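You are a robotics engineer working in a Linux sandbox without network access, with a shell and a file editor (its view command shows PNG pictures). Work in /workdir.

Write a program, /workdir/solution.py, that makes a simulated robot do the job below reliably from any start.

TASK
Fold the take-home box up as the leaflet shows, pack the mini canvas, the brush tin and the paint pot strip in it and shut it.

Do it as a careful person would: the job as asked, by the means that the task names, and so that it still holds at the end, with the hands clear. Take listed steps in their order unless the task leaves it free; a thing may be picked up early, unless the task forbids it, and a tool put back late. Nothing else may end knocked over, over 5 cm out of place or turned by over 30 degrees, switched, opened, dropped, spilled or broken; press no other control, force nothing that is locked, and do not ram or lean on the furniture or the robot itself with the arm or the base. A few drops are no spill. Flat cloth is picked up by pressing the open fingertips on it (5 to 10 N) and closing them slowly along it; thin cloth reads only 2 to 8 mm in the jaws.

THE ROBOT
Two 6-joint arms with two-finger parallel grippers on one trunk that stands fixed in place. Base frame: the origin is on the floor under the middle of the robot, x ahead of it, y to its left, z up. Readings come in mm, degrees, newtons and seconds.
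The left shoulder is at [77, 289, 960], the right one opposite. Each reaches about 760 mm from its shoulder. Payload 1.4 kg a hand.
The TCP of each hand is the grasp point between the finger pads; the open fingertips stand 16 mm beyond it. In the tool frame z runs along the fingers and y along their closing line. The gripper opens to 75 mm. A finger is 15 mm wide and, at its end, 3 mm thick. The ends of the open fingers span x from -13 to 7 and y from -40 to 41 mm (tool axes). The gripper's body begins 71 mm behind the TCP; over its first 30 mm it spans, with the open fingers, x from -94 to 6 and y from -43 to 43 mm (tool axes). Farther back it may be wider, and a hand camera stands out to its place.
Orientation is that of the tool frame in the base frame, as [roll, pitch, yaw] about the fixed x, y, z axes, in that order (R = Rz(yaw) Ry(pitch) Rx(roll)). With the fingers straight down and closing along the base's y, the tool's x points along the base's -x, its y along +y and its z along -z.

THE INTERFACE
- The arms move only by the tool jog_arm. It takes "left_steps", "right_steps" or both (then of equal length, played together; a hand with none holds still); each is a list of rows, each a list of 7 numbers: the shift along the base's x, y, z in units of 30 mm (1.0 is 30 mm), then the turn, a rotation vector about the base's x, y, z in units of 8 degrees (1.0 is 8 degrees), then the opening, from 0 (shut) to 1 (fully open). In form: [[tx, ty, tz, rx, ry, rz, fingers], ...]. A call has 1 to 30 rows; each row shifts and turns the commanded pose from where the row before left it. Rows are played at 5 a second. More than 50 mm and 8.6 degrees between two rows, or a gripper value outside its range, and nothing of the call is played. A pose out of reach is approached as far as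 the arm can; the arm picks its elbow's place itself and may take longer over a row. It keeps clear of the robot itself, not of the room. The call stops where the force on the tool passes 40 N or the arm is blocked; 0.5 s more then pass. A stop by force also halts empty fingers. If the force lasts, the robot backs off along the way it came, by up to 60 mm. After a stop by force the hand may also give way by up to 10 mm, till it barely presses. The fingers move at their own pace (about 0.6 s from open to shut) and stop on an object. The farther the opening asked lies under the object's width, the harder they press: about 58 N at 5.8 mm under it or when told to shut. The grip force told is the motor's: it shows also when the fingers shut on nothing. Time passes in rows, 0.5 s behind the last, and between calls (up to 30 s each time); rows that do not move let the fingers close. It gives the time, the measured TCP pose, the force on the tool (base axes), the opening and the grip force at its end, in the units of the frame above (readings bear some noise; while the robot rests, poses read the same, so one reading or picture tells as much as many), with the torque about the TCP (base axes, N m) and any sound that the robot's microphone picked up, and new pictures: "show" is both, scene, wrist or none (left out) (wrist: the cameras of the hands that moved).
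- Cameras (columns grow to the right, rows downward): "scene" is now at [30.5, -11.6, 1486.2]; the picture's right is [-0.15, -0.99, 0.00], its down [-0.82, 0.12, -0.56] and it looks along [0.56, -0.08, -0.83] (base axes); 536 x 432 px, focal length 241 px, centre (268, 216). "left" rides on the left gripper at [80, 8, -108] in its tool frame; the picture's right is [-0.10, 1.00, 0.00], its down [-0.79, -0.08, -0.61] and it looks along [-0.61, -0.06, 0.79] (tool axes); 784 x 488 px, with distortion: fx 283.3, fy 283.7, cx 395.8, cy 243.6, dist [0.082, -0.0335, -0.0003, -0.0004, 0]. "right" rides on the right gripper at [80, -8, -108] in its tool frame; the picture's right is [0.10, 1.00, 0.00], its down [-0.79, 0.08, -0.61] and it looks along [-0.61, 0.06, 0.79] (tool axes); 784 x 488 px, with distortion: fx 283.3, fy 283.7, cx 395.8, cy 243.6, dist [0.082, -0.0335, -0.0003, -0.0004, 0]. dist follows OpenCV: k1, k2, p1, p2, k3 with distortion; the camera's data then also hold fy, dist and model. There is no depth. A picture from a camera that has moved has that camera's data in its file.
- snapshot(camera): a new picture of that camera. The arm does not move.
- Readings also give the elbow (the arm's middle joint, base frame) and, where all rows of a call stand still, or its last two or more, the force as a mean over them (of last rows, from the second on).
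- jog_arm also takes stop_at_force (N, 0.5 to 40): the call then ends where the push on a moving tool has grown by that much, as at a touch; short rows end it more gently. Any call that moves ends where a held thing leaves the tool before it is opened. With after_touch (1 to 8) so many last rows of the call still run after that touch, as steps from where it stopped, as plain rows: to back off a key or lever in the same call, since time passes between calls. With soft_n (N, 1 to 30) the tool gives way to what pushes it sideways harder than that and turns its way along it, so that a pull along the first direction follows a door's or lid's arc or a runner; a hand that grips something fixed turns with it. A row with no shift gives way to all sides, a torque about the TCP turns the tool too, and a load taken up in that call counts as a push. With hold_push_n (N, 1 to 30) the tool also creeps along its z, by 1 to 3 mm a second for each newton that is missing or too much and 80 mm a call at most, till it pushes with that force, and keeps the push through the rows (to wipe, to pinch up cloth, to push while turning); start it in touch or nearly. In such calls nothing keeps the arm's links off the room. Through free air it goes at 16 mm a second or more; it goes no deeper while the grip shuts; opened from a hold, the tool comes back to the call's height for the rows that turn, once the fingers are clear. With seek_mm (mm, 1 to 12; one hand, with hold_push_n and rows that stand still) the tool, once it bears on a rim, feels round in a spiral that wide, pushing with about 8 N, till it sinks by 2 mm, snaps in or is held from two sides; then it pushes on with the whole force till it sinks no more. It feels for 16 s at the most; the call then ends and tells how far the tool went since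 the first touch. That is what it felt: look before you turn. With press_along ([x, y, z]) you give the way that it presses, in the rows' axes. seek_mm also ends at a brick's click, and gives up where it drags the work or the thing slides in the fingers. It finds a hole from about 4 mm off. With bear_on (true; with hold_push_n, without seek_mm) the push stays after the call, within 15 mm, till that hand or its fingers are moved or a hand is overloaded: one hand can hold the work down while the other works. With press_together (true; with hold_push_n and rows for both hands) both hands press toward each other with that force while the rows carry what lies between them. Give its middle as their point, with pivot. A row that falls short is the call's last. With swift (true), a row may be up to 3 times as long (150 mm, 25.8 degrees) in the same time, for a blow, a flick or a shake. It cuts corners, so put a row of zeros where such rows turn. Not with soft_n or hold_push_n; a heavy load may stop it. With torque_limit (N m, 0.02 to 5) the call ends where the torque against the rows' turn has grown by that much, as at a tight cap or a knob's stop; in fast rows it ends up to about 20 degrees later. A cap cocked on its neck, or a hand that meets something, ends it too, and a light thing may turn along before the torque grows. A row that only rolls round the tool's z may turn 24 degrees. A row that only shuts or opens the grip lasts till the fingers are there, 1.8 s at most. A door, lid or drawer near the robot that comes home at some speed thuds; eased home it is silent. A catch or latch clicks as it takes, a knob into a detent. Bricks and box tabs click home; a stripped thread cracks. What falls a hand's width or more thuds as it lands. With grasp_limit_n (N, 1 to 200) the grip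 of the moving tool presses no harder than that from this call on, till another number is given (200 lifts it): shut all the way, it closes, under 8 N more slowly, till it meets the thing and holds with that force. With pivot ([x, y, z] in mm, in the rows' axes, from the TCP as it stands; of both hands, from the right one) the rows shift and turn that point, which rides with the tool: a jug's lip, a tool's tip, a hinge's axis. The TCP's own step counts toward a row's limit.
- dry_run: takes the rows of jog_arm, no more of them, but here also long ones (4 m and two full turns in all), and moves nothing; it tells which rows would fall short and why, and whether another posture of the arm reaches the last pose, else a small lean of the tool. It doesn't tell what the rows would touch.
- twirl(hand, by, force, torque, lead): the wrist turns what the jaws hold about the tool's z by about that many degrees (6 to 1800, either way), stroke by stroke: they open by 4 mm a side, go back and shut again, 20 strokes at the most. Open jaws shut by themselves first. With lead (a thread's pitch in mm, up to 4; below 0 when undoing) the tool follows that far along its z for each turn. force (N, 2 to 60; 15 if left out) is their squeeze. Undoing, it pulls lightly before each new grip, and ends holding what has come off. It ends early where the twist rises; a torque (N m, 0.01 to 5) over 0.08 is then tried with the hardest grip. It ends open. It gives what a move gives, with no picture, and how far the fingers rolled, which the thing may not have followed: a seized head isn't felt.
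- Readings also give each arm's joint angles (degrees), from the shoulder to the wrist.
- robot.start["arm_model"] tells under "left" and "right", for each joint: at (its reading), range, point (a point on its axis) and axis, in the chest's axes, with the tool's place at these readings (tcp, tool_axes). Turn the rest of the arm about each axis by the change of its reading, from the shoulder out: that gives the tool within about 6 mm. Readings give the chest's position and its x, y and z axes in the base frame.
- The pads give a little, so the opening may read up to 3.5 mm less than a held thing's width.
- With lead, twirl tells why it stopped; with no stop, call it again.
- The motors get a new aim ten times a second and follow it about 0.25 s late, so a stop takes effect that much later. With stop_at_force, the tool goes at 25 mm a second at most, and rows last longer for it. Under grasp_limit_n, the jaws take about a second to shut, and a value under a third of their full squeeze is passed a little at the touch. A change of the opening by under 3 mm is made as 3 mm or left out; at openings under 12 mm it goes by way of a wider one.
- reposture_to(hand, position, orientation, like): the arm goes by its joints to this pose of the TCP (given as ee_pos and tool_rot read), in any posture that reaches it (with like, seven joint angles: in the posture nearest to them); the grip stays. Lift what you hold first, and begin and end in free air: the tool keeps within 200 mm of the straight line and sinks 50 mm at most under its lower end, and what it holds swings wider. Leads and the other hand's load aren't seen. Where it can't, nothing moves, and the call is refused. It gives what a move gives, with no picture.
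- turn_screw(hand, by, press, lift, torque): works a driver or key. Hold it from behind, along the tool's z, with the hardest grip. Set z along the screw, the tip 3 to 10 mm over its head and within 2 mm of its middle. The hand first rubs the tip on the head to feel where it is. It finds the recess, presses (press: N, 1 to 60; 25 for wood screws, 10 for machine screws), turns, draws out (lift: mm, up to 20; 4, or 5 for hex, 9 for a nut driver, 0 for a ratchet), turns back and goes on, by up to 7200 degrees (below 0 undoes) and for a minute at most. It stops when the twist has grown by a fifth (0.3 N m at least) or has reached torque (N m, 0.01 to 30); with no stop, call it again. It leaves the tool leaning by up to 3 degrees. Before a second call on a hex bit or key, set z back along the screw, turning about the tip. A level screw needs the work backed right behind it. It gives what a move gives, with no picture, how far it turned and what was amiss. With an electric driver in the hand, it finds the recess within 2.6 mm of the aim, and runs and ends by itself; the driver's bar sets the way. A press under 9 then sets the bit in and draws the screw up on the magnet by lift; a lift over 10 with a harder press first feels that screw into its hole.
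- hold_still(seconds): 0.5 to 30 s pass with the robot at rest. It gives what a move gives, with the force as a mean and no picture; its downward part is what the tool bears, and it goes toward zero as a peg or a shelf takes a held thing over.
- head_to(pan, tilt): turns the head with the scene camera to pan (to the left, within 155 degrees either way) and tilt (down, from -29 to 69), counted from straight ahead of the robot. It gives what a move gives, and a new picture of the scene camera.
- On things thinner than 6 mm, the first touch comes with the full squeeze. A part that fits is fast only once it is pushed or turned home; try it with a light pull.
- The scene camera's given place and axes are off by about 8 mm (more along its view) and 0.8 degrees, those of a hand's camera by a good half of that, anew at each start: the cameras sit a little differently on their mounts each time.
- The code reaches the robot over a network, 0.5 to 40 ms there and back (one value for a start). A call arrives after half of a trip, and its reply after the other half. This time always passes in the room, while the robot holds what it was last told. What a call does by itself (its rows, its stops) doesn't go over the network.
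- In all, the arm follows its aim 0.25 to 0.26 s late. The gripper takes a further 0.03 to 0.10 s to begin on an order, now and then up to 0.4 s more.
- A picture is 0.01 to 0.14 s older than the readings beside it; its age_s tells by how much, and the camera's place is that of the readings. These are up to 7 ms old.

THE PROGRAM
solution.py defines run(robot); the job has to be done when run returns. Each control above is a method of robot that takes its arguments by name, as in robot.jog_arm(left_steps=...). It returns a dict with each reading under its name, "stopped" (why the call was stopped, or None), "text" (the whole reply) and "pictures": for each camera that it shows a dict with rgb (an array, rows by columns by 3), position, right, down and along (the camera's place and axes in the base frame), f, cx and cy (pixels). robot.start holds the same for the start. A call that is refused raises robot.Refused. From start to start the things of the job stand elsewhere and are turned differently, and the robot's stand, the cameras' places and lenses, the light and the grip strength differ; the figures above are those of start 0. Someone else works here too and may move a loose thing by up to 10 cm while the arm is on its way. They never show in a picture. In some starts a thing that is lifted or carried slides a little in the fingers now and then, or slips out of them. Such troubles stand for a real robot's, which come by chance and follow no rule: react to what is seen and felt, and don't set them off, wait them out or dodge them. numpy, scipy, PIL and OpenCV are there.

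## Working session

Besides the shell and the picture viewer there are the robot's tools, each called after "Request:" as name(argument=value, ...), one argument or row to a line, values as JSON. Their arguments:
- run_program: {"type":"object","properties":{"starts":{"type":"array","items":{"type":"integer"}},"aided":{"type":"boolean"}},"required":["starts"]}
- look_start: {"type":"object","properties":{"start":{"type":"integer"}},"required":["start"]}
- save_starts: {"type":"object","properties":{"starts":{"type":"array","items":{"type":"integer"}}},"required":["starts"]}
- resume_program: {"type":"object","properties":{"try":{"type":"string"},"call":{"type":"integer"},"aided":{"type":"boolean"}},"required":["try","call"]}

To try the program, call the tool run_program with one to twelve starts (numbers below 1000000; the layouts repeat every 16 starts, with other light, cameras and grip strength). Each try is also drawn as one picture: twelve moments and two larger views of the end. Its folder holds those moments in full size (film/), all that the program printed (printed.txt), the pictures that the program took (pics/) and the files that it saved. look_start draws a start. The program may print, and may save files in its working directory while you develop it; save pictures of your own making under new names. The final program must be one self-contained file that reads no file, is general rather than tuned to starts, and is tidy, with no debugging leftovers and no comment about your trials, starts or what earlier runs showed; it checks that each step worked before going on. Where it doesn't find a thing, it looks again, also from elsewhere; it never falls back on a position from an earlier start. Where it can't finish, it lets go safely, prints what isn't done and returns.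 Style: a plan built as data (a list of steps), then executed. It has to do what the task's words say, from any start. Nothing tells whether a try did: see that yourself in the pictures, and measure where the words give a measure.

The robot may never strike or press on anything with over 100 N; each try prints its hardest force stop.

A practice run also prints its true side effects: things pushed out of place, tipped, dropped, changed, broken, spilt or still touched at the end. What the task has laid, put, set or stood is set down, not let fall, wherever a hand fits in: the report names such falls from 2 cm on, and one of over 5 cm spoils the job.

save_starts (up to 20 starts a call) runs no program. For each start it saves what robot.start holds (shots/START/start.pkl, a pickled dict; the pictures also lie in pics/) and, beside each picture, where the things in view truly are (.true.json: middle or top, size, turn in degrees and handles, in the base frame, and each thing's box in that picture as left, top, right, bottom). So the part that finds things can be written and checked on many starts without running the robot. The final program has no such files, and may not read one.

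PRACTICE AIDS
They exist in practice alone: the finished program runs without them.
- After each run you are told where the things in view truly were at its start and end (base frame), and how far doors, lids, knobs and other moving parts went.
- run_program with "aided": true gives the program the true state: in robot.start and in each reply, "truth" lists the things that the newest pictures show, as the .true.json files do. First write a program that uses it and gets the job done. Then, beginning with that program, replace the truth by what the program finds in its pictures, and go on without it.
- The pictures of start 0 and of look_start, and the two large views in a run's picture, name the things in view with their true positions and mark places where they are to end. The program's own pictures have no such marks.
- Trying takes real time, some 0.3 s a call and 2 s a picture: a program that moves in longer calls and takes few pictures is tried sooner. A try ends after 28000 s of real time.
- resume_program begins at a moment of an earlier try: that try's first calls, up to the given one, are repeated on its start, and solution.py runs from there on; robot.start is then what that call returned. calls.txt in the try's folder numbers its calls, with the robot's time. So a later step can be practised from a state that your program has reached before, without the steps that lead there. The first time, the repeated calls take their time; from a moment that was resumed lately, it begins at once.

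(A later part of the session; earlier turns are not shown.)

```bash
cd /workdir/runs; for r in 040 051 055 060 065 074; do echo "--- $r"; awk '/^RESUME/{f=1;next} f' ${r}_start3/solution.py | cut -c1-420; done; grep -v '^ *!' 060_start3/printed.txt | cut -c1-120 | tail -14; grep -E 'stroke|top|!' 065_start3/printed.txt | cut -c1-130
```

```text
--- 040
STEPS=[('drag','right',(10,0),(380,-165)),('park','right'),('hold','left',(55,-188)),('tuck','right','bearN',84),('tuck','right','bearF',84),('tuck','right','fearF',84),('park','right'),('release','left'),('hold','left',(-55,-188)),('tuck','right','fearN',84),('ck','e'),('park','right'),('release','left'),('crease','right','inner',50),('ck','i')]
def run(robot): dev(robot, STEPS)
--- 051
STEPS=[('prop','left','right'),('ck','p'),('hold','right',(22,-124),14,18),('bend_top','left'),('ck','b'),('rise','right'),('hold','right',(18,20),22,22),('ck','h'),('roll','left'),('ck','w')]
def run(robot): dev(robot, STEPS)
--- 055
def test(job):
    rig=job.rig; h='left'; arm=rig.arm[h]
    r=rig.arm['right']; r.cmd=r.kin.fk(r.q); r.goal=r.q.copy(); r.load=np.zeros(6); r.side*=0
    def show(tag):
        rig.picture(h); job.tell(h,tag)
    V=tool(-Z,X)
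    for g in (22,18,14,10,0):
        rig.move({h:[job.pose([18,-86,8.],V,g)]*6})
    rig.move({h:[job.pose([18,-88,12.],V,0)]*3+[job.pose([18,-88,12.],V,40)]*6}); show('open')
    job.park(h); job.rise('right',height=80); h='right'; job.look(); job.ck('t')
    R=job.easiest(h,lambda R:[job.pose([0,-88,57],R)],[tool(-Z,s*Y) for s in (-1,1)])
    tip=np.array([0,-88,57.])
    job.approach(h,job.pose(tip,R),50,clear=80,gap=10); show('over')
    for F in (0,8,16,24,30,34):
        rig.move({h:[job.pose(tip,R,50,[(tip,-F*Z)])]*5},speed=5); show(f'F{F}')
    rig.robot.hold_still(seconds=4); show('wait')
    rig.move({h:[job.pose(tip,R,50),job.pose(tip+30*Z,R,50)]}); show('off')
    job.park(h); job.ck('f')
STEPS=[(test,)]
def run(robot): dev(robot, STEPS)
--- 060
def palm(self, h):
    self.look()
    def at(z, a, g, F=0, y=-88):
        R = tool([sin(a), 0, -cos(a)], X)
        tip = np.array([45, y, z])
        return self.pose(tip, R, g, [(tip + R @ [-82, 0, -76], -F * Z)])
    for hh in HANDS: print(hh, [round(self.rig.arm[hh].slack([at(8, a, 10)])) for a in (0, 10, 17, 24)])
    self.approach(h, at(60, 5, 30), 30, clear=80, gap=0)
    self.rig.move({h: [at(8, 5, 30)]}, speed=8, settle=1)
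    self.rig.picture(h); self.tell(h, 'low')
    self.rig.move({h: [at(8, 5, 0)] * 10}, grasp_limit_n=9)
    self.rig.picture(h); self.tell(h, 'shut')
    for a, F in ((12, 0), (16, 4), (19, 10), (22, 16), (22, 22), (22, 28)):
        self.rig.move({h: [at(8, a, 0, F)] * 5}, speed=8)
        self.rig.picture(h); self.tell(h, f'a{a} F{F}')
    for g in (14, 20, 30):
        self.rig.move({h: [at(8, a, g, F)] * 5}, speed=8)
        self.rig.picture(h); self.tell(h, f'g{g}')
    self.rig.move({h: [at(8, a, g, 0), at(40, 10, 30)]}, speed=8)
    self.rig.picture(h); self.tell(h, 'off')
STEPS=[(palm,'right'),('park','right'),('ck','f')]
def run(robot): dev(robot, STEPS)
--- 065
STEPS=[('park','left'),('crease','right','sideF',20,375),('crease','right','wingF',20,375),('crease','right','flap',20,385),('crease','right','sideN',20,405),('crease','right','wingN',20,405),('ck','b'),
  ('crease','right','sideN',74,405),('crease','right','wingN',90,405),('crease','right','sideF',74,375),('crease','right','wingF',90,375),('crease','right','flap',90,385),('ck','c')]
def run(robot): dev(robot, STEPS)
--- 074
STEPS=[('crease','right','flap',55),('ck','a'),('raise_lid','right'),('ck','r'),('let_go','left'),('block','left'),('ck','b'),('shut_lid','right','left'),('ck','s')]
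def run(robot): dev(robot, STEPS)
332 low r 45.8,-88.2,8.8 e=0,-1,1/0,0,0 F=-0,1,2 g=30.1/0 sideN=88 sideF=88 fearN=90 fearF=90 bearN=86 bearF=82 front=90
334 shut r 46.5,-87.3,8.1 e=1,0,0/0,0,0 F=0,-0,4 g=11.0/6 inner=108
336 a12 F0 r 46.9,-88.9,9.3 e=5,1,1/1,-0,0 F=2,2,1 g=9.2/13 box=380,-173,732,-178,0
338 a16 F4 r 47.3,-89.8,9.1 e=5,0,1/0,-1,0 F=4,0,6 g=9.1/10 top=72
340 a19 F10 r 47.3,-89.7,15.0 e=4,0,7/1,-0,0 F=4,1,14 g=9.1/11 top=74 inner=106 box=381,-173,737,-178,3
342 a22 F16 r 45.6,-90.5,19.5 e=3,-1,12/1,0,0 F=4,1,22 g=9.1/11 top=81 inner=100 box=381,-173,741,-178,5
344 a22 F22 r 48.2,-89.3,17.8 e=4,1,10/2,-0,0 F=4,1,28 g=9.1/11 top=82 inner=98
346 a22 F28 r 50.2,-87.9,15.5 e=6,2,7/2,-1,0 F=3,0,32 g=9.2/11 top=88 inner=92
348 g14 r 56.1,-85.7,18.5 e=11,4,10/2,-3,-0 F=4,0,33 g=14.1/0 top=90 inner=89 box=382,-173,732,-178,0
350 g20 r 56.1,-84.8,18.7 e=11,5,10/2,-3,0 F=4,1,33 g=19.9/0 back=-2 box=382,-173,734,-178,2
352 g30 r 56.2,-82.4,18.9 e=11,6,10/2,-3,-0 F=4,2,32 g=29.6/0 sideN=90 sideF=90 top=92 inner=87 lid=-2 box=382,-172,739,
354 off r 43.4,-88.1,42.4 e=-0,0,2/-0,-0,-1 F=-3,-0,-0 g=29.9/0 back=0 lid=-0 box=383,-170,731,-177,0
CKPT f 356
sideN=90 sideF=90 fearN=90 fearF=90 bearN=86 bearF=81 front=90 top=93 inner=87 box=383,-170,731,-177,0
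stroke sideF from 0 to 59 tilt 56 lean 0 side 1 score 53
44 top r -98.6,14.8,24.6 e=5,0,-3/-0,-0,0 F=-0,-1,15 g=45.8/0 box=372,-146,731,178,0
stroke sideF from 0 to 59 tilt 56 lean 0 side 1 score 53
60 top r -101.5,5.5,23.5 e=7,2,-4/1,-1,-0 F=1,0,18 g=44.7/0 box=367,-157,731,178,0
stroke sideF from 0 to 59 tilt 56 lean 0 side 1 score 53
67 top r -101.2,3.2,27.1 e=9,3,-0/1,-0,-1 F=5,-0,23 g=48.2/10 sideF=57 box=362,-156,731,178,0
stroke wingF from 0 to 59 tilt 56 lean 0 side 1 score 53
76 top r -92.5,216.0,23.6 e=8,-0,0/1,-0,-0 F=5,-2,18 g=40.0/16 sideF=28 wingF=58 box=365,-151,732,178,0
   ! 78 stopped in row 2 (right hand): the force on the tool passed its limit at 40 N (the reading []
stroke flap from 0 to 59 tilt 56 lean 0 side 1 score 53
   ! 90 stopped in row 5 (right hand): the force on the tool passed its limit at 40 N (the reading []
93 top r -90.0,406.4,20.7 e=3,0,-3/1,-1,0 F=1,6,13 g=36.5/0 
stroke flap from 0 to 59 tilt 56 lean 0 side 1 score 53
109 top r -36.2,347.8,22.9 e=-2,-0,-1/-0,0,1 F=1,5,14 g=36.9/0 box=372,-137,732,171,0
stroke flap from 0 to 59 tilt 56 lean 0 side 1 score 53
125 top r -7.1,328.4,24.9 e=1,-0,1/0,-1,0 F=1,4,17 g=40.4/12 flap=59 box=383,-159,732,170,0
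stroke sideN from 0 to 47 tilt 44 lean 0 side -1 score 41
141 top r 104.8,-1.9,22.5 e=2,-1,-1/0,-0,-1 F=7,0,14 g=48.2/11 sideN=48
stroke wingN from 0 to 53 tilt 50 lean 0 side -1 score 44
150 top r 96.9,214.2,21.8 e=0,-0,-0/1,0,0 F=5,-1,16 g=40.0/13 sideN=23 wingN=54
stroke sideN from 23 to 86 tilt 44 lean -15 side -1 score 78
159 top r 88.5,-0.7,23.8 e=3,0,-1/1,-1,-1 F=7,1,20 g=51.2/2 sideN=83 wingN=28
stroke sideN from 46 to 137 tilt 25 lean 0 side -1 score 139
165 top r 66.7,0.2,9.1 e=3,0,0/1,-1,0 F=7,-0,22 g=21.4/6 sideN=135 fearN=-1 bearN=-1
stroke wingN from 27 to 157 tilt 40 lean 0 side -1 score 155
173 top r 61.5,213.0,9.3 e=3,-1,1/-0,-1,-0 F=4,-2,21 g=10.6/12 sideN=78 wingN=152 box=405,-162,732,170,0
stroke sideF from 28 to 137 tilt 35 lean 0 side 1 score 136
189 top r -65.7,3.2,7.9 e=1,3,-1/1,0,-0 F=-0,1,21 g=12.5/0 sideF=11
stroke sideF from 11 to 59 tilt 56 lean 0 side 1 score 53
196 top r -100.8,4.5,27.0 e=7,3,-0/1,-0,-1 F=3,-1,20 g=47.6/11 sideF=68 box=371,-160,731,171,0
stroke sideF from 35 to 137 tilt 25 lean 0 side 1 score 139
202 top r -75.3,2.3,7.6 e=-3,2,-0/-1,0,-0 F=-6,1,14 g=15.3/3 sideF=114 box=377,-157,731,171,0
stroke sideF from 65 to 137 tilt 25 lean 0 side 1 score 139
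209 top r -56.6,2.0,10.3 e=1,2,-1/-1,-0,-0 F=-4,-0,15 g=30.6/2 sideF=135 box=373,-155,731,171,0
stroke wingF from 24 to 158 tilt 44 lean 0 side 1 score 155
218 top r -53.1,222.7,8.3 e=3,5,-0/0,0,-1 F=2,1,19 g=7.8/0 sideF=78 wingF=12 box=372,-152,732,171,0
stroke wingF from 12 to 59 tilt 56 lean 0 side 1 score 53
225 top r -89.5,217.7,23.8 e=4,2,0/0,-0,-0 F=1,-1,17 g=38.1/10 wingF=71 box=376,-152,732,172,0
stroke wingF from 38 to 164 tilt 44 lean 0 side 1 score 161
   ! 232 stopped in row 20 (right hand): the arm was blocked; the commanded pose is now the measure []
233 top r -66.2,214.6,15.3 e=-0,0,-0/0,-0,-0 F=-1,1,2 g=7.5/1 wingF=133 box=378,-154,732,172,0
stroke wingF from 76 to 166 tilt 40 lean 0 side 1 score 164
240 top r -54.3,215.8,5.7 e=2,2,-2/0,0,-1 F=6,-0,24 g=10.8/12 wingF=155 box=374,-153,732,170,0
stroke flap from 31 to 158 tilt 44 lean 0 side 1 score 154
249 top r 6.3,293.4,7.9 e=9,8,0/-2,4,-3 F=8,5,33 g=11.6/9 flap=152 wingF=82 box=375,-156,732,170,0
```

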